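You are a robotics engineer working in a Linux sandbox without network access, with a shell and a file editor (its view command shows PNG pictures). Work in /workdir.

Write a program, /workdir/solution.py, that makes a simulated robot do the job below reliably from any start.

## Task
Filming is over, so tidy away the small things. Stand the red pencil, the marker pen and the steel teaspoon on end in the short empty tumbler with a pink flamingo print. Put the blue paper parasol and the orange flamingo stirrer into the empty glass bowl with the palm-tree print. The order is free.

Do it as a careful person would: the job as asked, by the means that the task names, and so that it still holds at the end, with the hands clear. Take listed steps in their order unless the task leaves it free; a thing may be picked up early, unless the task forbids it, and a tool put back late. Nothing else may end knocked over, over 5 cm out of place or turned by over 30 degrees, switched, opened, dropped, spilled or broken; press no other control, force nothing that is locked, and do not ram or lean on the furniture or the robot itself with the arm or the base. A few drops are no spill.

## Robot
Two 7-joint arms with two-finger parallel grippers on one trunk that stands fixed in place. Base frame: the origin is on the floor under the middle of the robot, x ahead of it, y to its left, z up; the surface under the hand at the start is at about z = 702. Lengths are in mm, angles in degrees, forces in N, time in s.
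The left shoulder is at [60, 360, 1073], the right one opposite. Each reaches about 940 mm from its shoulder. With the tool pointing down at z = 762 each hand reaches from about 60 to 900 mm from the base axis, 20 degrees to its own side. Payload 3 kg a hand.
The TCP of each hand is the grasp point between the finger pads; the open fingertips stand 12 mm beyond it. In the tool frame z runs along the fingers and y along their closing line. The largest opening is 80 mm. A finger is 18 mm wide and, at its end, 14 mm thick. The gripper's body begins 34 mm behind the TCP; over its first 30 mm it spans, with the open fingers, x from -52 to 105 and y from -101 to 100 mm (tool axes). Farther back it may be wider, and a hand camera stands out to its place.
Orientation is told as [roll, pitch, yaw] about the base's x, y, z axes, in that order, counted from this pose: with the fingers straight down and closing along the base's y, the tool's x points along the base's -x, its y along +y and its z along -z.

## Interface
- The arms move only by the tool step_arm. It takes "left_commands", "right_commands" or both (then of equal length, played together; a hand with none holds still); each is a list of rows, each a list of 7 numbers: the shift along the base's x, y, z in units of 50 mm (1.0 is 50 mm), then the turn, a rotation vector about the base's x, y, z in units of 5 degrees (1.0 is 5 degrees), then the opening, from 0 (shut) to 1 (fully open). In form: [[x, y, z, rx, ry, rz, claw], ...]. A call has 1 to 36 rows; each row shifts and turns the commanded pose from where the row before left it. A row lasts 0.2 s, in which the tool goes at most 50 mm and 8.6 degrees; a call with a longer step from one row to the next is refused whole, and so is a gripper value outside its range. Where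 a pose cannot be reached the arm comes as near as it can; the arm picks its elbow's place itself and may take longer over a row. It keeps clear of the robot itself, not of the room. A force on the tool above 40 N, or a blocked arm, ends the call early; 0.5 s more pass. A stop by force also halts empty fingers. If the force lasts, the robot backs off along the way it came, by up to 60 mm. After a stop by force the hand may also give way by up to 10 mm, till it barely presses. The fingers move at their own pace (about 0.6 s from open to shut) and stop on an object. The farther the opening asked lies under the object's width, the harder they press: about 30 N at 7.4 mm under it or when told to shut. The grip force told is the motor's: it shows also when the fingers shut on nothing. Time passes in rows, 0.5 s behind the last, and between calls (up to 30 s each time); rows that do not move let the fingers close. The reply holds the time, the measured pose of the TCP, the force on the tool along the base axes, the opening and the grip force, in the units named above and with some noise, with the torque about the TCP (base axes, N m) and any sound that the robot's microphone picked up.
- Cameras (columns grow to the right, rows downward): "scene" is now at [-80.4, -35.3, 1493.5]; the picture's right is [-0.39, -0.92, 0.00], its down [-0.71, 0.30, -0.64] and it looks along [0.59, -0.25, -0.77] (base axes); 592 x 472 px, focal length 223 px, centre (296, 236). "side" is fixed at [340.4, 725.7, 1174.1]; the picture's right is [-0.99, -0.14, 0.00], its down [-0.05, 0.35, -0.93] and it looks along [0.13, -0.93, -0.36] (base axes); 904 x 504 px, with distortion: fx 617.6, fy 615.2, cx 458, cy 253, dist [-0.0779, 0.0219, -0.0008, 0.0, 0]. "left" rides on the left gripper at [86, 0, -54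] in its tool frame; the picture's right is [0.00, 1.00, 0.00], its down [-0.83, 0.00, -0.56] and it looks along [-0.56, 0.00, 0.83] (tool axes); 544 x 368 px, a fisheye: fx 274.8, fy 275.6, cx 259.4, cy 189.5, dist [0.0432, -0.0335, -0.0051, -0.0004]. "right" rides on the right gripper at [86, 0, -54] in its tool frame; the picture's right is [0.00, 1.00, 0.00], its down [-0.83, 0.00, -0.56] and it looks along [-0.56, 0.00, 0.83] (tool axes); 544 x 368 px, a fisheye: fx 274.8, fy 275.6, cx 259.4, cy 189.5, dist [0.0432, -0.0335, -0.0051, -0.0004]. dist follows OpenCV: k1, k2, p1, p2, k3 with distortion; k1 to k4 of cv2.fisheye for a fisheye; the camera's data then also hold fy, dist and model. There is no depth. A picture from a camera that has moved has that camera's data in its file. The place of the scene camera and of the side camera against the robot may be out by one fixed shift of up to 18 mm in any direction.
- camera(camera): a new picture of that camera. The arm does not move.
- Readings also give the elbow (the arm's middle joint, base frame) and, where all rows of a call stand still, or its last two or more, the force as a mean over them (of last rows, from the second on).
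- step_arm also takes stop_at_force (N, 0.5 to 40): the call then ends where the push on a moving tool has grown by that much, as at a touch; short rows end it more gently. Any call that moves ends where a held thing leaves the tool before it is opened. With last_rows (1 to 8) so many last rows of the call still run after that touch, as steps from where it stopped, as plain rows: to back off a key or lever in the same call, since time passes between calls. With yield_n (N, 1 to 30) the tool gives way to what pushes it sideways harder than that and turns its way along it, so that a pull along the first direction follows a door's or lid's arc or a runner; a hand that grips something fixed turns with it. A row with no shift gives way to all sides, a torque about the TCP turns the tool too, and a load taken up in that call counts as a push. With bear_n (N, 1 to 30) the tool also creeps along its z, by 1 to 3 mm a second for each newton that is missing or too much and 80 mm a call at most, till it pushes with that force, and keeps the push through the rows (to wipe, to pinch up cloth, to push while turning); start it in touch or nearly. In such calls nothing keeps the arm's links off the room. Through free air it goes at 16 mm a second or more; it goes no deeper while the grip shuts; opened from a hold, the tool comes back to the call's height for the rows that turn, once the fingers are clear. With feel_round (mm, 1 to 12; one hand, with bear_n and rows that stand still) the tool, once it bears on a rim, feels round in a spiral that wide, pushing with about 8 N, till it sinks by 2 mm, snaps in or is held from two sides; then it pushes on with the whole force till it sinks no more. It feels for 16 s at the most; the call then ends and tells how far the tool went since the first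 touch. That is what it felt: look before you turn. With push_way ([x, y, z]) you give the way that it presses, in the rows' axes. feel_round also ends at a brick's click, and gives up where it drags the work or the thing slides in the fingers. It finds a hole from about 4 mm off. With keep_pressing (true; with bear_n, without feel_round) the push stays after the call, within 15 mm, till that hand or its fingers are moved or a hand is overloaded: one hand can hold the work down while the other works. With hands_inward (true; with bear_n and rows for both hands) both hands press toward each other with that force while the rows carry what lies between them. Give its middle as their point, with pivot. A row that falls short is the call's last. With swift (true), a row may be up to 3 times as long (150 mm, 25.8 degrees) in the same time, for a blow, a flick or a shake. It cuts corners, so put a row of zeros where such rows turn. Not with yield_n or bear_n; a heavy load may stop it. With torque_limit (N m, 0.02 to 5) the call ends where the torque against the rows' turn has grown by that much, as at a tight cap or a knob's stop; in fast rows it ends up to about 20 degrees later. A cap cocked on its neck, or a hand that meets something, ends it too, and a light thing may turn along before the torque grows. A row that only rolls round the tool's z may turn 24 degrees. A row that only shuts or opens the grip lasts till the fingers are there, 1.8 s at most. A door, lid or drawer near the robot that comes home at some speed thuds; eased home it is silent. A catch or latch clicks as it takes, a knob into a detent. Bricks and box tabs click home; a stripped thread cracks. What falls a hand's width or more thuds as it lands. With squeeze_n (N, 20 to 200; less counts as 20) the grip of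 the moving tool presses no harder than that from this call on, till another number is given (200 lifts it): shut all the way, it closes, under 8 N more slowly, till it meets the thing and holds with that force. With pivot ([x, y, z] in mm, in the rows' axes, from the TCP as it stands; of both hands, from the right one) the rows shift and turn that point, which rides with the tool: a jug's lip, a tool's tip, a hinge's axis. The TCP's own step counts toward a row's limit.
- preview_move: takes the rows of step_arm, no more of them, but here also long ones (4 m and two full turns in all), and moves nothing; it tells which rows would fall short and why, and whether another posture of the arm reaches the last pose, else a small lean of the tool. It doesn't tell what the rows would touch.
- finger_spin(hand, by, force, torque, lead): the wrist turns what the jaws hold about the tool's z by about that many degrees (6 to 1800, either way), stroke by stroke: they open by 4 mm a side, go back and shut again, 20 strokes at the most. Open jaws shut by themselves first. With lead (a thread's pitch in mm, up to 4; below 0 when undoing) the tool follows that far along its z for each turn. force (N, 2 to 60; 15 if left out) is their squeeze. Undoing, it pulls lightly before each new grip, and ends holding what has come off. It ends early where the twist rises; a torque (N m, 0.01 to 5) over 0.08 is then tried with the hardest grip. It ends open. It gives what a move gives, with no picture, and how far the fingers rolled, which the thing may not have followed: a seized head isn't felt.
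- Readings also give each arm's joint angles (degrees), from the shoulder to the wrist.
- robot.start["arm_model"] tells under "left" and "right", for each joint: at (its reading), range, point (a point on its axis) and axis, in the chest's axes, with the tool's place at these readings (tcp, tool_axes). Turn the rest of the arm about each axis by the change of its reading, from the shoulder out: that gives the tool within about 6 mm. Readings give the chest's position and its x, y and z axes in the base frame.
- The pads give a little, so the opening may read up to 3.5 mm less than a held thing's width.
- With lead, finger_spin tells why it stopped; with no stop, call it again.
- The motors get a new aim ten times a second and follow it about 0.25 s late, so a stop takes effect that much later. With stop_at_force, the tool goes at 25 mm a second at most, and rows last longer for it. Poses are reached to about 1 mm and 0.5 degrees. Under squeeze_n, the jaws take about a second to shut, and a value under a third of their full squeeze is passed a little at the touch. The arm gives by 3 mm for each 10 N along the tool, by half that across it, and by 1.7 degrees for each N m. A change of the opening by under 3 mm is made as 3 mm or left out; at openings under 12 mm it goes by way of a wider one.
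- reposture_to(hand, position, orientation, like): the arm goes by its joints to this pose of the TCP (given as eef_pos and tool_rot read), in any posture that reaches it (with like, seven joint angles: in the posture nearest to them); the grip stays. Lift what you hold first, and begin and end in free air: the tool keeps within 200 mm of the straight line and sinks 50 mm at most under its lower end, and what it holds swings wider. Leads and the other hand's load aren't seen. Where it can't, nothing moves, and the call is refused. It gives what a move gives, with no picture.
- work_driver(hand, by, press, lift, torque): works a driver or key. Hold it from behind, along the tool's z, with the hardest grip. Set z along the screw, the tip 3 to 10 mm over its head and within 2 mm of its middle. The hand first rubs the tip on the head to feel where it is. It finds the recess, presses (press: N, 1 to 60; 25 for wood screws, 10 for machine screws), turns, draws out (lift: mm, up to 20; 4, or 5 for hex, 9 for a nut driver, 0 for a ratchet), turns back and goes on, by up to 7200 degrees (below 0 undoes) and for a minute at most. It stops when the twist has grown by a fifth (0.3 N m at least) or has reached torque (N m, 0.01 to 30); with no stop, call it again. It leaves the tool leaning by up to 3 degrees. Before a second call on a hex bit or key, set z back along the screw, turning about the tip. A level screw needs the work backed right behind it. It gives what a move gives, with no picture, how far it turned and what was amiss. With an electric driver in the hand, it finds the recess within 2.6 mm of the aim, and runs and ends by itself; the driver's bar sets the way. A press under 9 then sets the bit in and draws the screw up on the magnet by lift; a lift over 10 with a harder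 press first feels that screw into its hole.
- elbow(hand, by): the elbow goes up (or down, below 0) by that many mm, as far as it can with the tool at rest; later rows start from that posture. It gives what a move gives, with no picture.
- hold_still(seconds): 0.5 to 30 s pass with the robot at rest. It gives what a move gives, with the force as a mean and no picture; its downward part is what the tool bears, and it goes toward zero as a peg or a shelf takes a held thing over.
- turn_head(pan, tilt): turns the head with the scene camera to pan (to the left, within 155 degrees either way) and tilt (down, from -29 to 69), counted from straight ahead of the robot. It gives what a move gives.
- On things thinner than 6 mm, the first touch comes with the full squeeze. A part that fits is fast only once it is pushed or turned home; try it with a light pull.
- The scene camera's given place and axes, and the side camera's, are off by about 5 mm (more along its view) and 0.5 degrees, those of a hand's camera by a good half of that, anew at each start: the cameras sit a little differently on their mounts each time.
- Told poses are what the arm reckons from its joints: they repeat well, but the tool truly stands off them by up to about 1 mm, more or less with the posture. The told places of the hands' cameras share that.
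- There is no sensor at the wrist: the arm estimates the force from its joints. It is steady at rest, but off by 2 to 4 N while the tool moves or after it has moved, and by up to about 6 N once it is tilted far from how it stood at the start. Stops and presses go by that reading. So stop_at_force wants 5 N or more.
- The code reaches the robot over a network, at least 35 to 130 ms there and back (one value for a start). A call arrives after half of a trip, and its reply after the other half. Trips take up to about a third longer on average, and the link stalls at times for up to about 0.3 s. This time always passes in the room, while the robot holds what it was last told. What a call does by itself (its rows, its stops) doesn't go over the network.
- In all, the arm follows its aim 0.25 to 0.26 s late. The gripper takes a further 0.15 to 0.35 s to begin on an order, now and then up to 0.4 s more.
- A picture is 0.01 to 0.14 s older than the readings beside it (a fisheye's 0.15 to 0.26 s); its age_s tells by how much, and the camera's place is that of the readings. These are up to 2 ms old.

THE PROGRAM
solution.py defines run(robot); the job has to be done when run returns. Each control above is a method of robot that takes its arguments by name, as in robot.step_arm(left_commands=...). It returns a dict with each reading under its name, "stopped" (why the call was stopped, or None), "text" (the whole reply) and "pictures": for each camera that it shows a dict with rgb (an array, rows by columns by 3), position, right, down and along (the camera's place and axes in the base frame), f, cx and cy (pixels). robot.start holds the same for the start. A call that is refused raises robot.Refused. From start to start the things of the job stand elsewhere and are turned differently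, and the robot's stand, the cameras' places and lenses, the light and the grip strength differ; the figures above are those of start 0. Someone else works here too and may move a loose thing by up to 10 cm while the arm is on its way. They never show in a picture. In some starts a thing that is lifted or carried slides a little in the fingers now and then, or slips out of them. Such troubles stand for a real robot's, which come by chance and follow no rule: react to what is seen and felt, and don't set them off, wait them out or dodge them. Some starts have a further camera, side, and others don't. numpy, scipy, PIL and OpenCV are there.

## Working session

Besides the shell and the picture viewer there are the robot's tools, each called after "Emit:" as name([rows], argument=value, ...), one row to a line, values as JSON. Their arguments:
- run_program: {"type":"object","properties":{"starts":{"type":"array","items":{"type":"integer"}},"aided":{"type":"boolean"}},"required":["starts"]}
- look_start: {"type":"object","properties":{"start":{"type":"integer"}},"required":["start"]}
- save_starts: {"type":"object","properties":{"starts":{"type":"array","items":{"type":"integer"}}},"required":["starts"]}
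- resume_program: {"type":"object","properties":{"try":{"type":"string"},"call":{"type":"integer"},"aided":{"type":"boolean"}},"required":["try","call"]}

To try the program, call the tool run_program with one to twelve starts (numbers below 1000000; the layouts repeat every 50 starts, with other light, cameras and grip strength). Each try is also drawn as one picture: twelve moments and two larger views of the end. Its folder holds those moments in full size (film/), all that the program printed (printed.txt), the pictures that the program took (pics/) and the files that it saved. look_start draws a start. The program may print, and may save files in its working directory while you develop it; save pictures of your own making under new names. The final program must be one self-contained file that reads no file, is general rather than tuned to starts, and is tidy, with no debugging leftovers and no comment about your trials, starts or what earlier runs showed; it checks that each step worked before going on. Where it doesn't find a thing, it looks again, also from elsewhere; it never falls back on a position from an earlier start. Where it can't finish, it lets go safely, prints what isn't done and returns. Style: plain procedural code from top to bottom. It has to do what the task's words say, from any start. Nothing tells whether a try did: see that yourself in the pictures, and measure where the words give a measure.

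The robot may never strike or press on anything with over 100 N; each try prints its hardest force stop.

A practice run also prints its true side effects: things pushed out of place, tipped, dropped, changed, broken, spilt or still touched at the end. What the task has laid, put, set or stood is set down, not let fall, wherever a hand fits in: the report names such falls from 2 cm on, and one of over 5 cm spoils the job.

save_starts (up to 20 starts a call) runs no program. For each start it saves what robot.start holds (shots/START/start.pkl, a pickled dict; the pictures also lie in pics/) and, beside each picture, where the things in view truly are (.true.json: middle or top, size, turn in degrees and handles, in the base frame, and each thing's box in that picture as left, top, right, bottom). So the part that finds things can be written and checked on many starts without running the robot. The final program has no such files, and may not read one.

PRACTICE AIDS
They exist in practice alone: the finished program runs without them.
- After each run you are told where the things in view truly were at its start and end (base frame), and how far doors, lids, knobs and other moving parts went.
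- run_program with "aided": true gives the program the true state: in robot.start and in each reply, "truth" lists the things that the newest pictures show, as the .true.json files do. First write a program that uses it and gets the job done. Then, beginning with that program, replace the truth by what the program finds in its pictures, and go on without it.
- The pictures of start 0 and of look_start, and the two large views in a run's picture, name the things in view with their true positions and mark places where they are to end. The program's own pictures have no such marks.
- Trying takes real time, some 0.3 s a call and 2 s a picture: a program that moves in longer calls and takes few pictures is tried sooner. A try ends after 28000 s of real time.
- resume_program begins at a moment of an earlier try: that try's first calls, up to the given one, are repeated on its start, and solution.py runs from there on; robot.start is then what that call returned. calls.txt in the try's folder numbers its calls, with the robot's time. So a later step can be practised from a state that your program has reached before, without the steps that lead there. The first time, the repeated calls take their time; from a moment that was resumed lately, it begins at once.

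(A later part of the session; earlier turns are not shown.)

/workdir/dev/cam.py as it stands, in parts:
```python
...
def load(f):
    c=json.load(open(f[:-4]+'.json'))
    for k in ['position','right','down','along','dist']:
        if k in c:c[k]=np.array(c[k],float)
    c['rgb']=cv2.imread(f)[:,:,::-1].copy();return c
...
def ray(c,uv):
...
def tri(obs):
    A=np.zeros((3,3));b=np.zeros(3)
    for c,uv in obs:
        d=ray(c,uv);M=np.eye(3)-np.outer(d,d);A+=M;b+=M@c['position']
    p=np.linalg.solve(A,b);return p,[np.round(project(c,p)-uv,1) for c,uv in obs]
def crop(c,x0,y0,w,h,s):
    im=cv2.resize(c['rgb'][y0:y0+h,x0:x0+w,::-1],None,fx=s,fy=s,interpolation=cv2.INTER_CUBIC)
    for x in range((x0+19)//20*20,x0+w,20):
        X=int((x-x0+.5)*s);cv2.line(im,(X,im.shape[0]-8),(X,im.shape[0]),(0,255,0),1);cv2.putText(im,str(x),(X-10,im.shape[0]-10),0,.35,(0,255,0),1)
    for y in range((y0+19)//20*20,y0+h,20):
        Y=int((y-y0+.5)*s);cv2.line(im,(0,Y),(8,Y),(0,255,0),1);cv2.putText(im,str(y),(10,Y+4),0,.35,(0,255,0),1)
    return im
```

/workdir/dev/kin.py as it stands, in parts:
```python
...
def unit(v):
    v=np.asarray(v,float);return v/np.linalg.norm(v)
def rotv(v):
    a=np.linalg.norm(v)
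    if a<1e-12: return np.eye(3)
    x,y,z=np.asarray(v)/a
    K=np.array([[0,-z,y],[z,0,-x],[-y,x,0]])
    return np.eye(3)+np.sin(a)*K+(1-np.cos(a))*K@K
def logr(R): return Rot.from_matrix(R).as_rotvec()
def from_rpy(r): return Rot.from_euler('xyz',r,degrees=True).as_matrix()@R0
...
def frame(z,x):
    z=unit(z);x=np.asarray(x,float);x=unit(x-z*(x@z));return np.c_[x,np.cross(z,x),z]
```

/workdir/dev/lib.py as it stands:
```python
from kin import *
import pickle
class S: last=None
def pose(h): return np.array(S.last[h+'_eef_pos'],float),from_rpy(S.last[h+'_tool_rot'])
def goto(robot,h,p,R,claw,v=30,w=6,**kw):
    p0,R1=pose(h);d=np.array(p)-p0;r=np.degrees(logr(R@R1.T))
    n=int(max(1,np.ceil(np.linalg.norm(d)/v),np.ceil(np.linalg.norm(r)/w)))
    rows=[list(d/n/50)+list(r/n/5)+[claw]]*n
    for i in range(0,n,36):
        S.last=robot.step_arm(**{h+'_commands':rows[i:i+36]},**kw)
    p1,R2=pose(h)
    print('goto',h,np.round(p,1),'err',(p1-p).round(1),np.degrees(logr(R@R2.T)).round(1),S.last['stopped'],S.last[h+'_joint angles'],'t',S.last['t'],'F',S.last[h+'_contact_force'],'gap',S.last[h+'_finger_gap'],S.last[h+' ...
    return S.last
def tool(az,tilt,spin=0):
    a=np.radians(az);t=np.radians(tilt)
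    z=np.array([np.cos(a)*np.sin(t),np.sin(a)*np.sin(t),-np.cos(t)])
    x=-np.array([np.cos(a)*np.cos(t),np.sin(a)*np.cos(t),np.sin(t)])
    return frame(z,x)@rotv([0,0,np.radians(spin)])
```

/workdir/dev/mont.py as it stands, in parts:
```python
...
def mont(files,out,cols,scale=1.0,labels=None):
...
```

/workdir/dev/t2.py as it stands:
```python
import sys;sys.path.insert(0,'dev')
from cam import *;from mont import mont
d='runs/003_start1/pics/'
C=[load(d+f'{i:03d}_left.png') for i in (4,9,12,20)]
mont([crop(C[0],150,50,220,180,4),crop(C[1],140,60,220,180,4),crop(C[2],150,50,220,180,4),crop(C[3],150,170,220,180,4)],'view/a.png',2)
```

View /workdir/view/a.png

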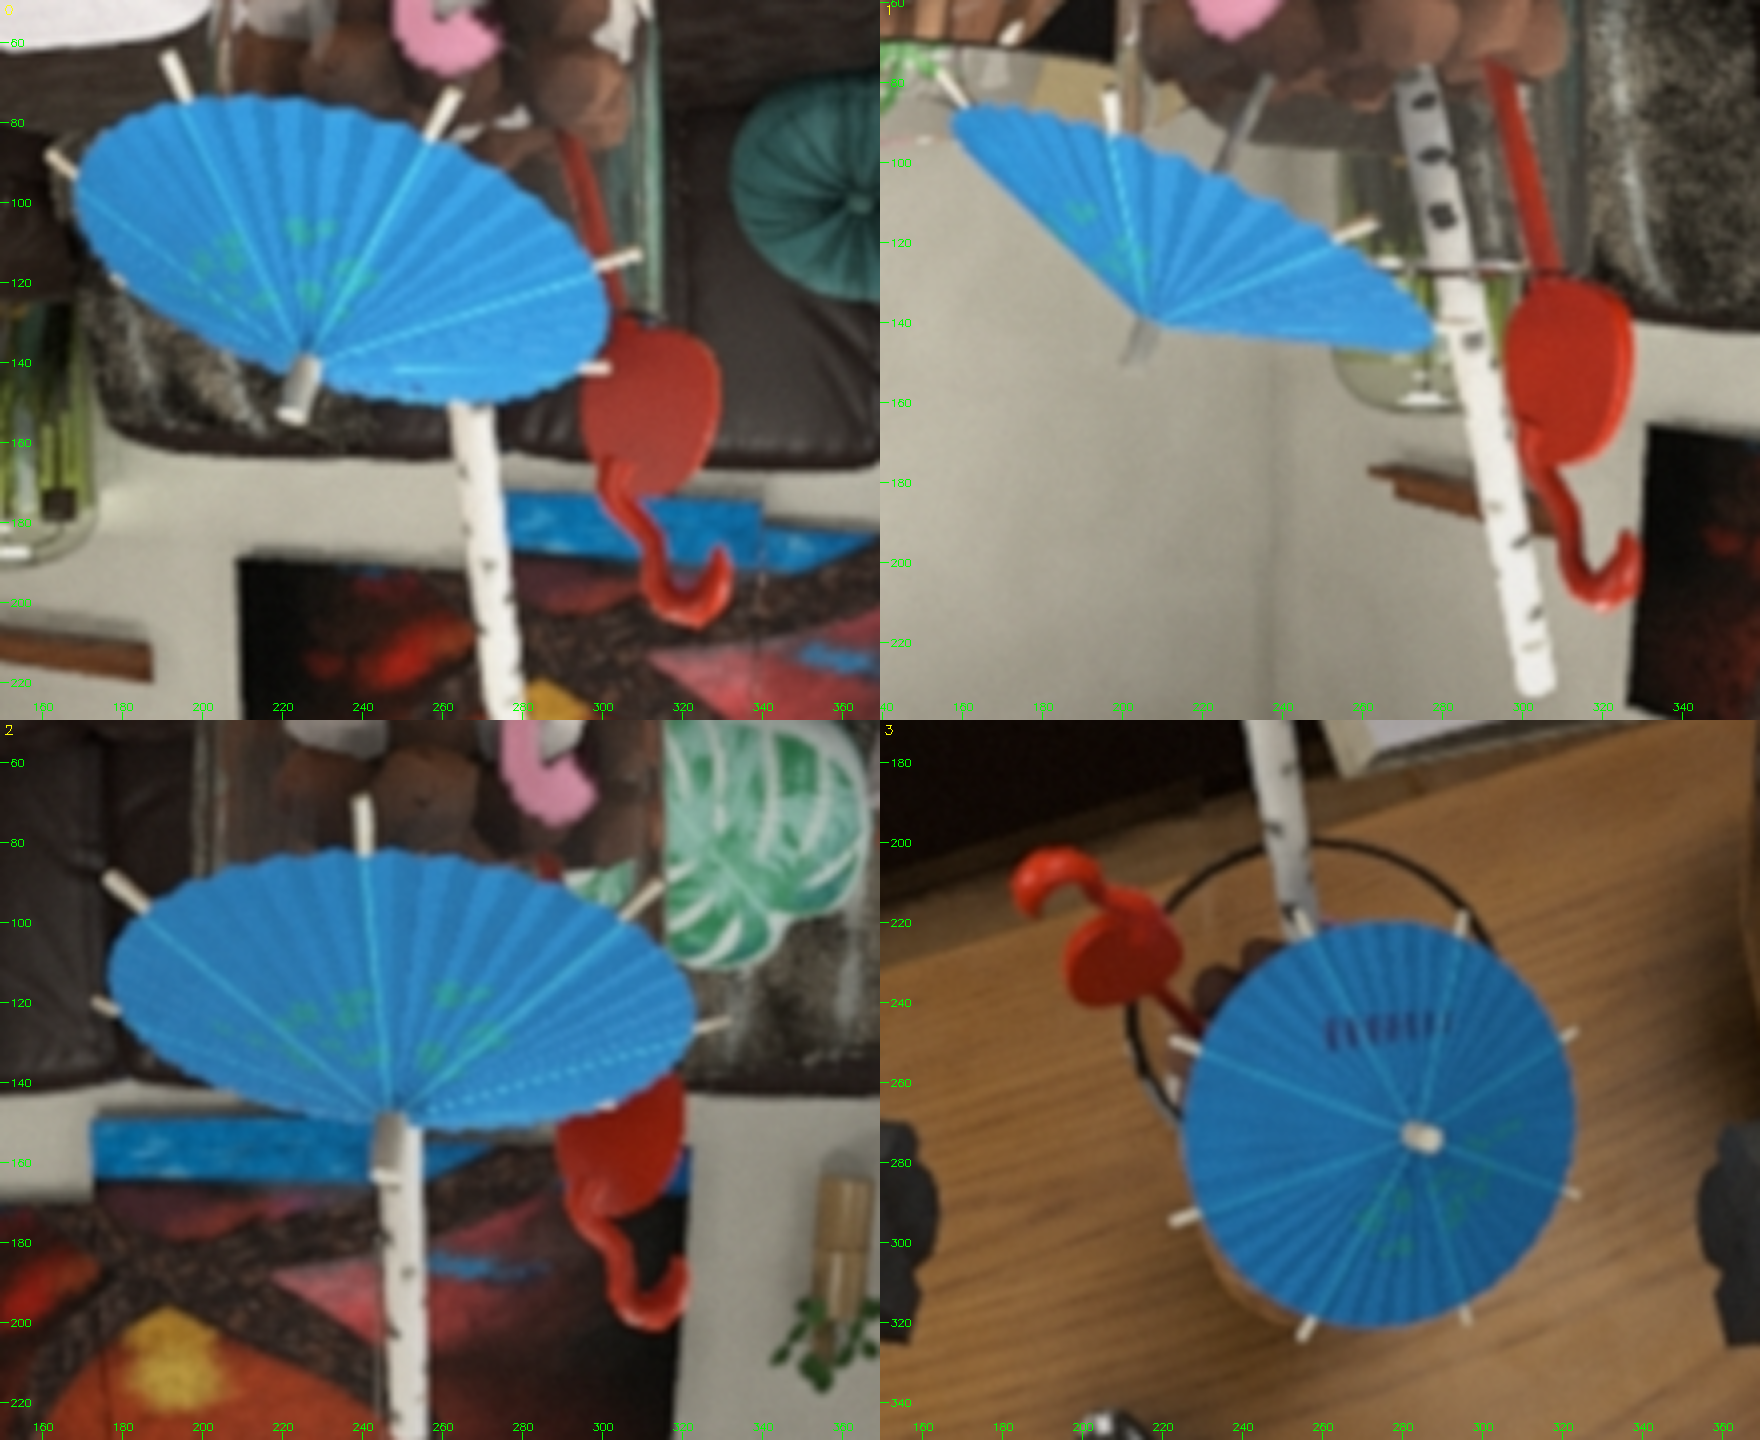

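```bash
cd /workdir; cat >> dev/t2.py <<'E'
np.set_printoptions(precision=1,suppress=True)
pts={'knob tip':[(222,152.5),(202,149),(246,163),(286.5,274)],'knob base':[(225.5,139),(206,139),(246.5,148),(283,273)],
'body':[(311.5,152),(311.5,152),None,(210,227)],'head top':[(323,205),(320,211),(311,202),(193,202)],'beak':[(329.5,186),(326.5,192),(319,184),(186,218)],
'neck base':[(304,164),(301.5,166),(294,167),(210.5,217)],'body bottom':[(305,129),(307,128),None,(219,236)],'tail':[(328,140),(326,138),None,(198,237)]}
for k,v in pts.items():
    print(k,*tri([(c,np.array(u)) for c,u in zip(C,v) if u]))
print(tri([(C[1],np.array((303,232))),(C[2],np.array((251.5,230))),(C[3],np.array((237,99))),(C[0],np.array((277,235)))]))
for c in C: print(c['position'])
E
python3 dev/t2.py
```

```text
knob tip [846.6  16.  877. ] [array([ 0.9, -2.4]), array([-2.8,  3.5]), array([ 3.5, -2.6]), array([ 1.6, -2.5])]
knob base [849.2  16.2 871.5] [array([ 0.6, -1.4]), array([-2.2,  1.6]), array([ 3.8, -1.4]), array([ 1.8, -2.2])]
body [888.6  47.4 877.6] [array([ 1.9, -1.6]), array([-2.9,  0.9]), array([-0.5, -1.3])]
head top [889.9  52.7 906.7] [array([-1. , -1.1]), array([-4.2,  1.3]), array([ 2.8, -1.8]), array([-1.8, -3. ])]
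beak [888.8  57.1 895.7] [array([ 1. , -1.1]), array([-3.6,  1.3]), array([ 3.6, -1.1]), array([ 1.5, -3.3])]
neck base [889.5  42.4 885.5] [array([0.6, 0.7]), array([0.2, 1.5]), array([ 4.4, -2.1]), array([ 5. , -1.9])]
body bottom [887.7  44.  865.6] [array([ 2. , -0.9]), array([-4.2, -0.1]), array([-1.4, -1.6])]
tail [888.4  56.1 870.6] [array([ 1.6, -2.3]), array([-2.6,  1.9]), array([-0.5, -1.1])]
(array([920.7,  16.4, 937.8]), [array([-2.9,  0.2]), array([ 2.7, -1.3]), array([ 0. , -2.9]), array([-0.1, -0.8])])
[741.7  75.6 875.2]
[785.7 132.5 862.2]
[733.7  20.4 860.6]
[ 808.1   51.2 1019.3]
```

```bash
cd /workdir; cat > solution.py <<'E'
import sys;sys.path.insert(0,'/workdir/dev')
from lib import *
def run(robot):
    S.last=robot.start
    h='left'
    goto(robot,'right',[400,-450,1100],tool(0,0),1)
    R=tool(0,0)
    for g in [1,.5,.25,0]:
        goto(robot,h,[450,80,900],R,g)
        robot.hold_still(seconds=1)
        r=robot.camera(camera=h)
        print(robot.hold_still(seconds=.5)['left_finger_gap'])
    for p,az,tilt,spin in [([600,-50,1000],0,0,0),([600,-50,1000],0,0,-90),([600,-50,1000],0,0,-180),([650,50,1000],0,35,-180),([600,100,950],-60,35,-120),([700,-100,1000],60,30,-180),([500,0,950],0,0,0),([600,0,950],0,-30,0)]:
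        goto(robot,h,p,tool(az,tilt,spin),1)
        robot.hold_still(seconds=.5)
        robot.camera(camera=h)
        robot.camera(camera='side')
E
```

```text
(no output)
```

Emit:
run_program(starts=[1,4], aided=true)

```text
start 1: the program ran to its end; ended at 51 s after 49 calls; force stops 0; side effects: none; picture: runs/004_start1/film.png
truly, at the start (base frame, mm): pencil middle [579.0, 120.0, 706.0], turned -91.0 degrees; flamingo tumbler middle [645.0, -84.0, 745.0], turned 131.0 degrees; marker pen middle [437.0, 36.0, 711.0], turned -105.0 degrees; teaspoon middle [780.0, 99.0, 709.0], turned -7.0 degrees; paper cocktail parasol middle [871.0, 19.0, 830.0], turned -85.0 degrees; medium palm-print bowl middle [625.0, -275.0, 742.0], turned -85.0 degrees; flamingo stirrer middle [888.0, 29.0, 808.0], turned -89.0 degrees; big palm-print bowl middle [850.0, -206.0, 758.0], turned -90.0 degrees; palm-print tumbler middle [470.0, -350.0, 745.0], turned -90.0 degrees; potted climbing plant middle [740.0, -470.0, 815.0], turned -90.0 degrees; spotted paper straw middle [892.0, 15.0, 825.0], turned -88.0 degrees; small nursery pot middle [545.0, -520.0, 744.0], turned -90.0 degrees; small flamingo bowl middle [330.0, -340.0, 738.0], turned -90.0 degrees; flamingo tumbler middle [929.0, -360.0, 745.0], turned -90.0 degrees; tall flamingo glass middle [879.0, 20.0, 782.0], turned -90.0 degrees; small palm-print bowl middle [310.0, -180.0, 738.0], turned -90.0 degrees
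truly, at the end (base frame, mm): pencil middle [579.0, 120.0, 706.0], turned -91.0 degrees; flamingo tumbler middle [645.0, -84.0, 745.0], turned 131.0 degrees; marker pen middle [437.0, 36.0, 711.0], turned -105.0 degrees; teaspoon middle [780.0, 99.0, 709.0], turned -7.0 degrees; paper cocktail parasol middle [871.0, 19.0, 830.0], turned -85.0 degrees; medium palm-print bowl middle [625.0, -275.0, 742.0], turned -85.0 degrees; flamingo stirrer middle [888.0, 29.0, 808.0], turned -89.0 degrees; spotted paper straw middle [892.0, 15.0, 825.0], turned -88.0 degrees; tall flamingo glass middle [879.0, 20.0, 782.0], turned -90.0 degrees; big palm-print bowl middle [850.0, -206.0, 758.0], turned -90.0 degrees; palm-print tumbler middle [470.0, -350.0, 745.0], turned -90.0 degrees; small flamingo bowl middle [330.0, -340.0, 738.0], turned -90.0 degrees; small nursery pot middle [545.0, -520.0, 744.0], turned -90.0 degrees; flour scoop middle [380.0, -570.0, 723.0], turned -90.0 degrees; small palm-print bowl middle [310.0, -180.0, 738.0], turned -90.0 degrees; left table drawer middle [405.0, -93.0, 597.0], slid to 0.0 (shut 0.0, open 300.0)
truly, parts that move: left table drawer slides from 0 (shut) to 300 (open) mm: 0 at the start, 0 to 0 on the way, 0 at the end
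goto right [ 400 -450 1100] err [-0.2 -0.5 -0.2] [-0.1  0.2 -0. ] None [-4.3, -37.4, -9.3, 149.0, -6.0, 68.0, -9.6] t 2.8 F [-0.1, -0.2, 0.6] gap 80.1 0.1 []
goto left [450  80 900] err [-0.9  0.3  0.3] [-0.1  0.   0. ] None [20.2, 5.1, 15.3, 141.2, -2.6, 33.9, 37.7] t 5.3 F [1.7, 1.2, 0.9] gap 80.1 0.0 []
80.1
goto left [450  80 900] err [ 0.8 -0.1  0.4] [0. 0. 0.] None [20.1, 5.3, 15.3, 141.0, -2.5, 33.9, 37.4] t 9.3 F [0.0, 0.8, 1.1] gap 40.0 0.0 []
40.0
goto left [450  80 900] err [-0.5  0.2 -0.5] [0. 0. 0.] None [20.1, 5.3, 15.4, 141.2, -2.5, 33.7, 37.5] t 13.1 F [-0.2, 0.2, 0.7] gap 20.0 0.1 []
20.0
goto left [450  80 900] err [0.7 0.  0.4] [0. 0. 0.] None [20.1, 5.3, 15.3, 141.0, -2.5, 33.9, 37.4] t 16.9 F [0.6, -0.3, 0.4] gap 0.0 23.6 []
0.0
goto left [ 600  -50 1000] err [ 0.1 -0.4  0.3] [-0.2 -0.2  0. ] None [25.0, 27.2, 14.7, 92.0, -7.6, 62.0, 41.8] t 21.8 F [-0.7, 0.5, -0.5] gap 80.1 0.1 []
goto left [ 600  -50 1000] err [0.2 0.7 0.3] [-0.2  0.2 -0.3] None [60.9, 29.0, -28.5, 92.3, 14.8, 62.4, 118.8] t 26.7 F [1.2, 0.1, -0.1] gap 80.1 0.0 []
goto left [ 600  -50 1000] err [-0.2 -0.7  0.9] [-0.4  0.1 63.1] None [89.4, 87.8, -104.8, 87.0, 88.2, 104.6, 118.8] t 29.9 F [1.3, -0.2, 1.3] gap 80.1 0.1 []
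goto left [ 650   50 1000] err [ -50.2 -100.     0.3] [-19.7 -31.3  60.8] None [89.4, 87.8, -104.8, 87.0, 88.1, 104.6, 118.8] t 31.8 F [0.7, -0.4, 1.3] gap 80.1 0.0 []
goto left [600 100 950] err [-0.5 -0.1  0.3] [-0.2  0.2  0.1] None [99.7, 75.9, -92.0, 128.5, 113.0, 83.0, 27.0] t 36.0 F [1.0, -1.1, -0.3] gap 80.1 0.1 []
goto left [ 700 -100 1000] err [-56.5 113.5 -29. ] [-26.5   4.1  94.2] None [103.8, 67.2, -76.9, 114.3, 94.1, 28.0, 118.5] t 40.4 F [0.4, -0.7, -1.1] gap 80.1 0.1 []
goto left [500   0 950] err [ 0.2 -0.7 -0.1] [-0.3  0.1  0.2] None [111.3, 51.9, -82.5, 117.4, 57.0, 67.9, 3.0] t 46.9 F [1.0, 0.2, -0.4] gap 80.1 0.1 []
goto left [600   0 950] err [-1.6 -1.  -0.7] [-0.3  0.2  0. ] None [64.2, 59.3, -60.6, 68.6, 54.0, 107.7, 8.4] t 49.9 F [-0.5, 0.9, 0.2] gap 80.1 0.1 []

start 4: the program ran to its end; ended at 54 s after 49 calls; force stops 0; side effects: none; picture: runs/004_start4/film.png
truly, at the start (base frame, mm): pencil middle [357.0, 171.0, 706.0], turned -171.0 degrees; flamingo tumbler middle [606.0, -111.0, 745.0], turned 13.0 degrees; marker pen middle [457.0, -12.0, 711.0], turned 36.0 degrees; teaspoon middle [889.0, 168.0, 709.0], turned 51.0 degrees; paper cocktail parasol middle [871.0, 19.0, 830.0], turned -85.0 degrees; medium palm-print bowl middle [625.0, -275.0, 742.0], turned -85.0 degrees; flamingo stirrer middle [888.0, 29.0, 808.0], turned -89.0 degrees; palm-print tumbler middle [470.0, -350.0, 745.0], turned -90.0 degrees; potted climbing plant middle [740.0, -470.0, 815.0], turned -90.0 degrees; big palm-print bowl middle [850.0, -206.0, 758.0], turned -90.0 degrees; spotted paper straw middle [892.0, 15.0, 825.0], turned -88.0 degrees; small nursery pot middle [545.0, -520.0, 744.0], turned -90.0 degrees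; small flamingo bowl middle [330.0, -340.0, 738.0], turned -90.0 degrees; tall flamingo glass middle [879.0, 20.0, 782.0], turned -90.0 degrees; small palm-print bowl middle [310.0, -180.0, 738.0], turned -90.0 degrees
truly, at the end (base frame, mm): pencil middle [357.0, 171.0, 706.0], turned -171.0 degrees; flamingo tumbler middle [606.0, -111.0, 745.0], turned 13.0 degrees; marker pen middle [457.0, -12.0, 711.0], turned 36.0 degrees; teaspoon middle [889.0, 168.0, 709.0], turned 51.0 degrees; paper cocktail parasol middle [871.0, 19.0, 830.0], turned -85.0 degrees; medium palm-print bowl middle [625.0, -275.0, 742.0], turned -85.0 degrees; flamingo stirrer middle [888.0, 29.0, 808.0], turned -89.0 degrees; spotted paper straw middle [892.0, 15.0, 825.0], turned -88.0 degrees; tall flamingo glass middle [879.0, 20.0, 782.0], turned -90.0 degrees; big palm-print bowl middle [850.0, -206.0, 758.0], turned -90.0 degrees; palm-print tumbler middle [470.0, -350.0, 745.0], turned -90.0 degrees; small flamingo bowl middle [330.0, -340.0, 738.0], turned -90.0 degrees; small nursery pot middle [545.0, -520.0, 744.0], turned -90.0 degrees; flour scoop middle [380.0, -570.0, 723.0], turned -90.0 degrees; small palm-print bowl middle [310.0, -180.0, 738.0], turned -90.0 degrees; left table drawer middle [405.0, -93.0, 597.0], slid to 0.0 (shut 0.0, open 300.0)
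truly, parts that move: left table drawer slides from 0 (shut) to 300 (open) mm: 0 at the start, 0 to 0 on the way, 0 at the end
goto right [ 400 -450 1100] err [-0.7  0.3 -1. ] [-0.1  0.1 -0. ] None [-4.5, -37.4, -9.1, 149.2, -5.8, 68.0, -9.6] t 2.6 F [0.1, 0.7, 0.3] gap 80.0 0.2 []
goto left [450  80 900] err [-0.3 -0.2 -0.2] [-0.1  0.   0. ] None [22.2, 5.2, 13.3, 141.2, -2.3, 33.7, 37.4] t 4.8 F [-0.9, -0.4, 0.9] gap 80.0 0.1 []
80.0
goto left [450  80 900] err [-0.1  0.   0.1] [0.  0.  0.1] None [22.1, 5.2, 13.4, 141.2, -2.2, 33.8, 37.2] t 8.9 F [-0.6, -0.4, 1.3] gap 40.0 0.0 []
40.0
goto left [450  80 900] err [-0.1  0.   0.1] [0.  0.  0.1] None [22.1, 5.2, 13.4, 141.2, -2.2, 33.8, 37.2] t 13.0 F [-0.5, -0.5, 1.3] gap 20.0 0.0 []
20.0
goto left [450  80 900] err [-0.1  0.   0.1] [0.  0.  0.1] None [22.1, 5.2, 13.4, 141.2, -2.2, 33.8, 37.2] t 17.1 F [-0.5, -0.4, 1.1] gap 0.0 31.0 []
0.0
goto left [ 600  -50 1000] err [0.8 1.1 0.4] [-0.2 -0.1 -0.4] None [26.3, 26.9, 12.9, 92.2, -6.7, 61.8, 41.5] t 22.1 F [-1.5, 0.3, 0.9] gap 80.0 0.1 []
goto left [ 600  -50 1000] err [-0.7 -0.1  0. ] [ 0.2  0.4 -0.2] None [60.5, 28.7, -27.9, 92.9, 14.7, 61.7, 118.8] t 27.0 F [-1.3, -0.7, 1.2] gap 80.0 0.0 []
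goto left [ 600  -50 1000] err [-1.3 -0.3 -0.7] [-0.3  0.2 63.2] None [90.4, 84.5, -101.7, 87.5, 84.8, 101.6, 118.6] t 30.9 F [-0.5, -0.5, 1.1] gap 80.0 0.0 []
goto left [ 650   50 1000] err [-50.3 -99.   -0.2] [-19.3 -30.9  60.7] None [89.1, 90.1, -106.8, 87.8, 90.8, 106.3, 118.6] t 33.0 F [-0.9, 0.0, 0.4] gap 80.0 0.1 []
goto left [600 100 950] err [-0.1 -0.1  0.1] [-0.1  0.4  0.1] None [99.7, 75.7, -91.8, 128.5, 113.1, 82.7, 26.9] t 37.3 F [-2.3, -1.3, 2.2] gap 80.0 0.1 []
goto left [ 700 -100 1000] err [-57.2 112.4 -27.6] [-26.6   4.   94.4] None [103.1, 63.8, -75.0, 114.3, 91.5, 25.1, 118.5] t 42.6 F [-2.3, -0.3, 1.2] gap 80.0 0.1 []
goto left [500   0 950] err [1.3 0.4 0.5] [-0.1  0.2 -0.1] None [110.2, 46.5, -79.7, 118.0, 52.4, 63.8, 5.5] t 49.3 F [-0.1, -0.2, 0.8] gap 80.0 0.0 []
goto left [600   0 950] err [-0.8  0.4  0.1] [-0.   0.1 -0.5] None [62.6, 56.9, -56.7, 69.2, 51.1, 105.9, 9.7] t 52.6 F [-0.1, 0.1, -1.0] gap 80.0 0.0 []
```

```bash
cd /workdir; ls runs/004_start1/pics/*.png | xargs -n1 basename | tr '\n' ' '; cat > dev/t3.py <<'E'
import sys,glob;sys.path.insert(0,'dev')
from cam import *;from mont import mont
L=[]
for s in (1,4):
    f=sorted(glob.glob(f'runs/004_start{s}/pics/*left.png'))[1:5]
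    L+=[crop(load(x),100,230,330,138,2.7) for x in f]
mont([L[i+j] for i in range(4) for j in (0,4)],'view/a.png',2)
E
python3 dev/t3.py
```

```text
000_left.png 000_right.png 000_scene.png 000_side.png 005_left.png 010_left.png 014_left.png 019_left.png 024_left.png 025_side.png 028_left.png 030_side.png 033_left.png 034_side.png 037_left.png 039_side.png 042_left.png 043_side.png 047_left.png 048_side.png 052_left.png 053_side.png 056_left.png 057_side.png 
```

View /workdir/view/a.png

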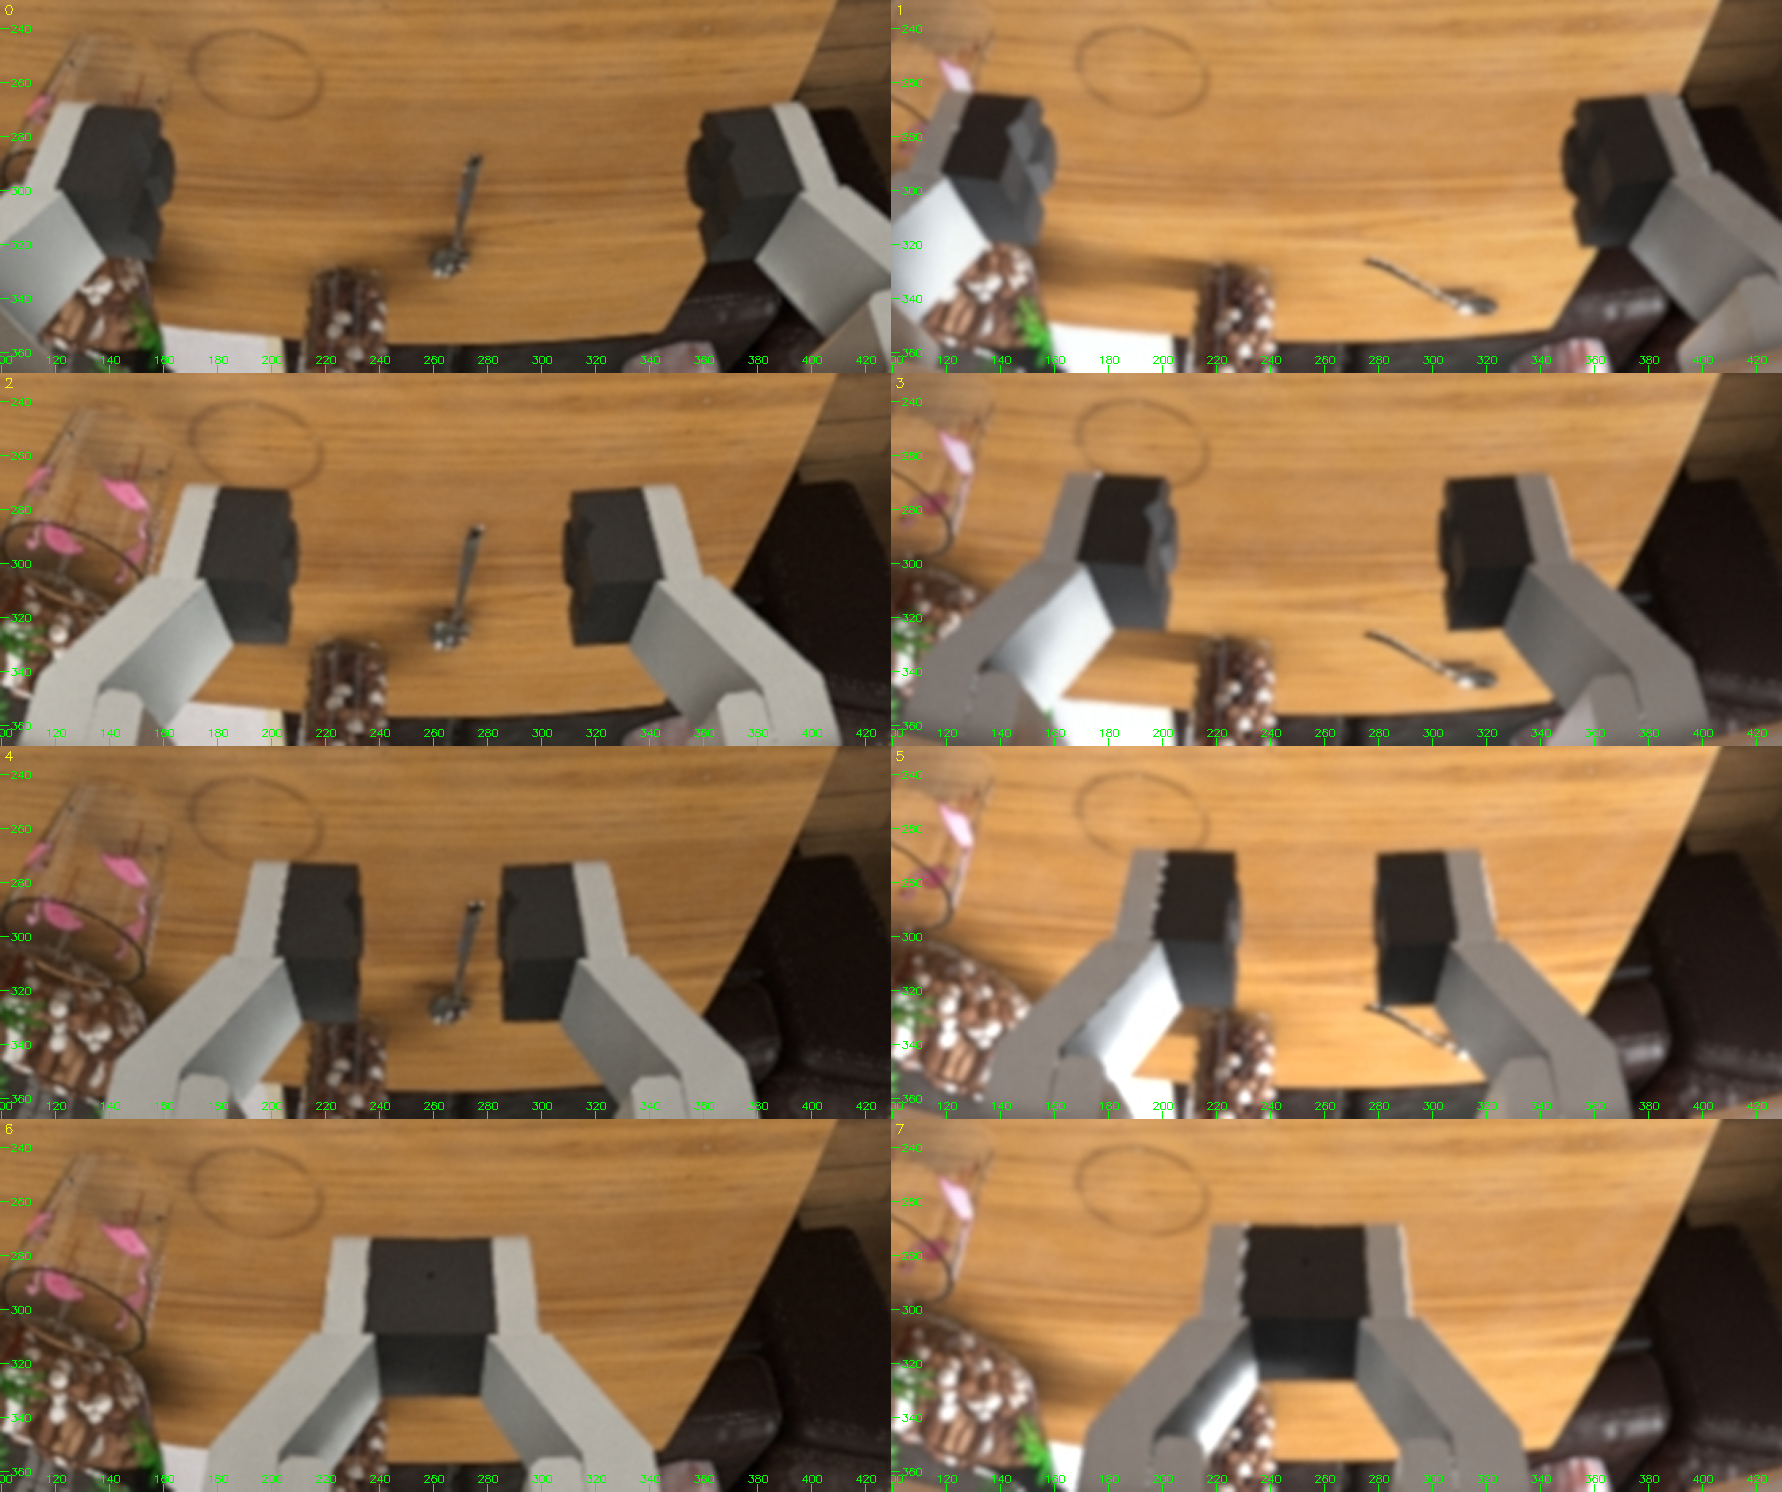

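```bash
cd /workdir; cat > dev/ba.py <<'E'
import sys,glob;sys.path.insert(0,'dev')
from cam import *;from kin import *
from scipy.optimize import least_squares
np.set_printoptions(precision=2,suppress=True)
def axes(c): 
    A=np.array([c['right'],c['down'],c['along']]).T;u,_,v=np.linalg.svd(A);return u@v
def fix(c,x):
    c=dict(c);A=axes(c);c['position']=c['position']+A@x[:3];A=A@rotv(np.radians(x[3:6]));c['right'],c['down'],c['along']=A.T;return c
def ba(C):
    sift=cv2.SIFT_create(contrastThreshold=0.015,enable_precise_upscale=True);F=[]
    for c in C:
        g=cv2.cvtColor(c['rgb'],cv2.COLOR_RGB2GRAY);m=np.full(g.shape,255,np.uint8);m[255:,:175]=0;m[255:,345:]=0;m[340:]=0
        yy,xx=np.mgrid[:368,:544];m[np.hypot(xx-c['cx'],yy-c['cy'])>270]=0
        k,d=sift.detectAndCompute(g,m);uv=np.array([p.pt for p in k]);F.append((ray(c,uv)@axes(c),d))
    I=[];J=[];A=[];B=[]
    for i in range(len(C)):
        for j in range(i):
            if np.linalg.norm(C[i]['position']-C[j]['position'])<30: continue
            for a,b in cv2.BFMatcher().knnMatch(F[i][1],F[j][1],k=2):
                if a.distance<.75*b.distance: I.append(i);J.append(j);A.append(F[i][0][a.queryIdx]);B.append(F[j][0][a.trainIdx])
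    I,J,A,B=map(np.array,(I,J,A,B))
    def res(x):
        D=[fix(c,x) for c in C];P=np.array([c['position'] for c in D]);X=np.array([axes(c) for c in D])
        a=np.einsum('nij,nj->ni',X[I],A);b=np.einsum('nij,nj->ni',X[J],B);t=P[J]-P[I]
        n1=np.cross(t,a);n2=np.cross(t,b)
        return 275*(n1*b).sum(1)/np.sqrt((n1**2).sum(1)+(n2**2).sum(1))
    x=np.zeros(6)
    for s in (3,1,.4): r=least_squares(res,x,loss='cauchy',f_scale=s);x=r.x
    e=res(x);print('n',len(e),'med',np.median(abs(e)),'before',np.median(abs(res(x*0))),x,'sd',np.sqrt(np.diag(np.linalg.inv(r.jac.T@r.jac)))*.3)
    return x
if __name__=='__main__':
  for s,edges in ((1,[(259,273.5),(259,309),(259,332)]),(4,[(253,268.5),(253,302.7),(253,326.5)])):
    f=sorted(glob.glob(f'runs/004_start{s}/pics/*left.png'));C=[load(x) for x in f]
    x=ba([C[0],C[1]]+C[5:])
    c=fix(C[4],x);p=np.array([450,80,900.]);print(C[4]['position']-p,axes(C[4]))
    o=R0@(fix(C[4],x)['position']-C[4]['position'])+[86,0,-54];print('cam in tool',o)
    for uv,X in zip(edges,(8.75,8.75,-8.75)):
        d=R0@ray(c,np.array(uv,float));print(o+d*(X-o[0])/d[0])
E
python3 dev/ba.py
```

```text
n 2454 med 0.30625144161425355 before 0.5259479273999301 [ 0.51 -2.2  -1.19 -0.08  0.03 -0.14] sd [0.09 0.13 0.09 0.02 0.01 0.01]
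[-85.6   0.2  55.2] [[ 0.    0.83  0.56]
 [ 1.    0.   -0.  ]
 [-0.    0.56 -0.83]]
cam in tool [ 88.49   0.51 -53.75]
[8.75 0.33 9.39]
[ 8.75  0.39 -5.65]
[-8.75  0.4  -5.46]
n 3773 med 0.224132103113295 before 1.5792553839598416 [ 2.26 -1.02 -3.59 -0.12  0.21  0.03] sd [0.08 0.11 0.06 0.02 0.01 0.01]
[-86.1   0.4  54.7] [[ 0.    0.83  0.56]
 [ 1.   -0.   -0.  ]
 [-0.    0.56 -0.83]]
cam in tool [ 88.86   2.26 -56.4 ]
[8.75 0.13 9.28]
[ 8.75  0.32 -5.7 ]
[-8.75  0.02 -5.65]
```

```bash
cd /workdir; sed -i 's/^np.set_printoptions(precision=1,suppress=True)/from ba import fix;C=[fix(c,np.array([0.51,-2.2,-1.19,-0.08,0.03,-0.14])) for c in C];np.set_printoptions(precision=1,suppress=True)/' dev/t2.py; python3 dev/t2.py; cat > dev/t4.py <<'E'
import sys,glob;sys.path.insert(0,'dev')
from cam import *;from mont import mont
L=[]
for s in (2,4,8,12,16,19,25,27):
    c=load(f'shots/{s}/pics/000_side.png');T=json.load(open(f'shots/{s}/pics/000_side.true.json'))['things']
    for t in T:
        if t['name']=='teaspoon' and 'box' in t:
            b=t['box'];L.append(crop(c,max(0,(b[0]+b[2])//2-75),max(0,min(434,(b[1]+b[3])//2-35)),150,70,4))
mont(L,'view/a.png',3)
E
python3 dev/t4.py
```

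```text
knob tip [847.9  15.3 875.1] [array([ 0.1, -1.9]), array([-1.7,  3.5]), array([ 0.8, -2.4]), array([-0.2, -1.2])]
knob base [850.6  15.5 869.5] [array([-0.2, -0.9]), array([-1.1,  1.6]), array([ 1.2, -1.3]), array([ 0. , -0.9])]
body [891.3  46.8 875.5] [array([ 0.4, -1.3]), array([-1.8,  0.8]), array([-1. , -0.7])]
head top [892.2  52.8 905.3] [array([-1.7, -0.8]), array([-2.7,  1.6]), array([ 1. , -1.8]), array([-3.1, -1.2])]
beak [891.   57.3 894.1] [array([ 0.3, -0.8]), array([-2.1,  1.5]), array([ 1.8, -1.2]), array([ 0.4, -1.7])]
neck base [891.7  42.3 883.7] [array([-0. ,  1.1]), array([1.5, 1.7]), array([ 2.6, -2.1]), array([ 3.8, -0.4])]
body bottom [890.3  43.3 863.3] [array([ 0.6, -0.7]), array([-3.2, -0.3]), array([-1.8, -1.1])]
tail [891.   55.7 868.4] [array([ 0.1, -2.1]), array([-1.5,  1.8]), array([-0.9, -0.6])]
(array([924. ,  15.7, 937.3]), [array([-1.8,  0.7]), array([ 1.1, -1.3]), array([-1.5, -1.5]), array([-0.7, -0.4])])
[741.1  76.4 872.8]
[785.7 133.3 859.8]
[733.1  20.9 858.2]
[ 808.9   50.4 1021.6]
```

View /workdir/view/a.png

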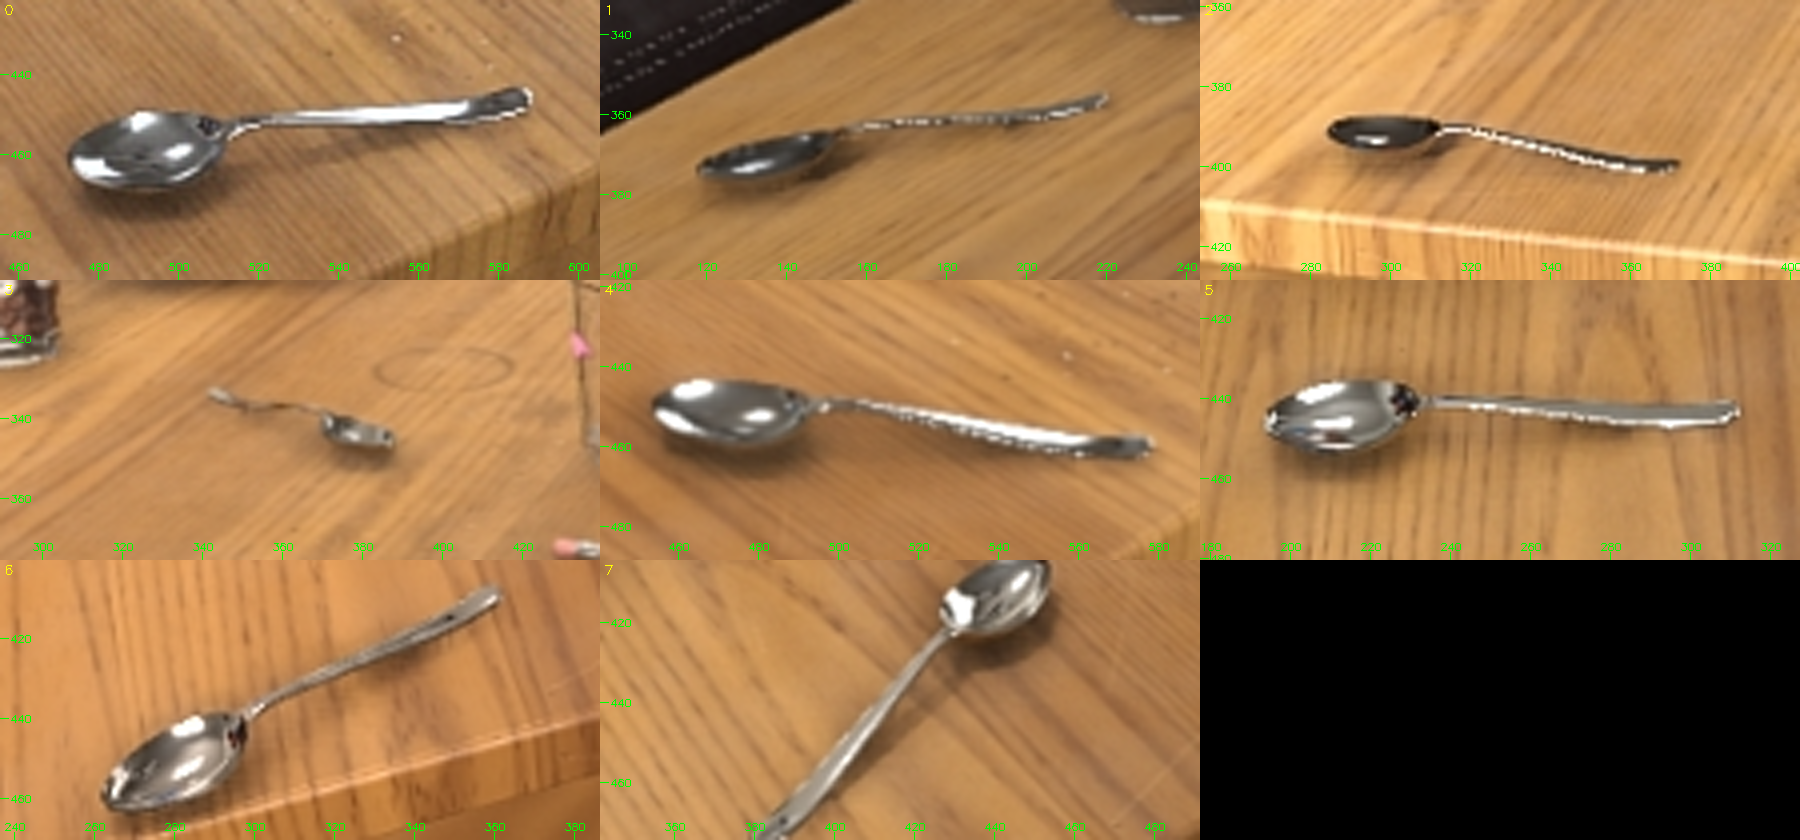

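```bash
cd /workdir; cat > dev/lib.py <<'E'
from kin import *
import pickle
np.set_printoptions(precision=1,suppress=True)
class S: last=None
def pose(h): return np.array(S.last[h+'_eef_pos'],float),from_rpy(S.last[h+'_tool_rot'])
def goto(robot,h,p,R,claw,v=30,w=6,still=0,**kw):
    p0,R1=pose(h);d=np.array(p)-p0;r=np.degrees(logr(R@R1.T))
    n=int(max(1,np.ceil(np.linalg.norm(d)/v),np.ceil(np.linalg.norm(r)/w)))
    rows=[list(d/n/50)+list(r/n/5)+[claw]]*n+[[0]*6+[claw]]*still
    for i in range(0,len(rows),36):
        S.last=robot.step_arm(**{h+'_commands':rows[i:i+36]},**kw)
        if S.last['stopped']: break
    p1,R2=pose(h)
    print(h[0],p1,'e',(p1-p).round(1),round(np.degrees(np.linalg.norm(logr(R@R2.T))),1),S.last['stopped'] or '',np.round(S.last[h+'_joint angles']).astype(int),'F',S.last[h+'_contact_force'],'g',S.last[h+'_finger_gap'],S.last[h+'_grip_force'])
    return S.last
def grip(robot,h,c,**kw):
    S.last=robot.step_arm(**{h+'_commands':[[0]*6+[c]]*4},**kw);print('grip',S.last[h+'_finger_gap'],S.last[h+'_grip_force'],S.last[h+'_contact_force'],S.last['stopped'])
def tool(az,tilt,spin=0):
    a=np.radians(az);t=np.radians(tilt)
    z=np.array([np.cos(a)*np.sin(t),np.sin(a)*np.sin(t),-np.cos(t)])
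    x=-np.array([np.cos(a)*np.cos(t),np.sin(a)*np.cos(t),np.sin(t)])
    return frame(z,x)@rotv([0,0,np.radians(spin)])
def see(robot,cams,names):
    T={}
    for c in cams:
        r=robot.camera(camera=c)
        for t in r['truth']: T[t['name']]=t
    for n,t in T.items():
        if any(k in n for k in names): print('   T',n,t['centre'],t['yaw'],t['tilt'],t['foot_top_z'])
    return T
E
cat > solution.py <<'E'
import sys;sys.path.insert(0,'/workdir/dev')
from lib import *
def run(robot):
    S.last=robot.start
    h='left';N=['parasol','stirrer','straw','tall']
    goto(robot,'right',[400,-500,1100],tool(0,0),1)
    for t,sp in ((0,0),(-35,0)):
        R=tool(0,t,sp)
        goto(robot,h,[400,190,730],R,.3)
        goto(robot,h,[400,190,700],R,.3,v=2,stop_at_force=6)
        print(robot.hold_still(seconds=.5)['left_contact_force'])
        goto(robot,h,[400,190,800],R,.3)
    goto(robot,h,[500,190,950],tool(0,0),.3)
    a=unit([-.47,-.07,.88]);b=np.array([850.5,15.5,869.5])
    R=frame(-a,[-1,.4,0])
    goto(robot,h,b+a*70,R,.2,still=2);see(robot,['left'],N)
    goto(robot,h,b+a*20,R,.2,v=10,still=2);see(robot,['left'],N)
    goto(robot,h,b+a*12.5,R,.2,v=3,still=2);see(robot,['left','side'],N)
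    grip(robot,h,0);see(robot,['left','side'],N)
    goto(robot,h,b+a*50,R,0,v=5,still=2);see(robot,['left','side'],N)
    goto(robot,h,b+a*140,R,0,v=10,still=2);see(robot,['left','side'],N)
    B=np.array([625,-275,710.]);R=tool(-48,40);tip=B+25*unit([*R[:2,2],0])
    goto(robot,h,tip-R[:,2]*107+[0,0,150],R,0);see(robot,['left','side'],N)
    goto(robot,h,tip-R[:,2]*107+[0,0,20],R,0)
    goto(robot,h,tip-R[:,2]*107+[0,0,2],R,0,v=3,stop_at_force=6);see(robot,['left','side'],N)
    grip(robot,h,.3);see(robot,['left','side'],N)
    goto(robot,h,tip-R[:,2]*150+[0,0,200],R,.3);see(robot,['left','side'],N)
    c=np.array([891,47,876.]);R=tool(-22,55)
    goto(robot,h,c-R[:,2]*70,R,.4,still=2);see(robot,['left','side'],N)
    goto(robot,h,c-R[:,2]*3,R,.4,v=8,still=2);see(robot,['left','side'],N)
    grip(robot,h,0);see(robot,['left','side'],N)
    u=unit([0.02,.27,.96])
    goto(robot,h,c-R[:,2]*3+u*50,R,0,v=8,still=2);see(robot,['left','side'],N)
    goto(robot,h,c-R[:,2]*3+u*180,R,0,v=12,still=2);see(robot,['left','side'],N)
E
```

```text
(no output)
```

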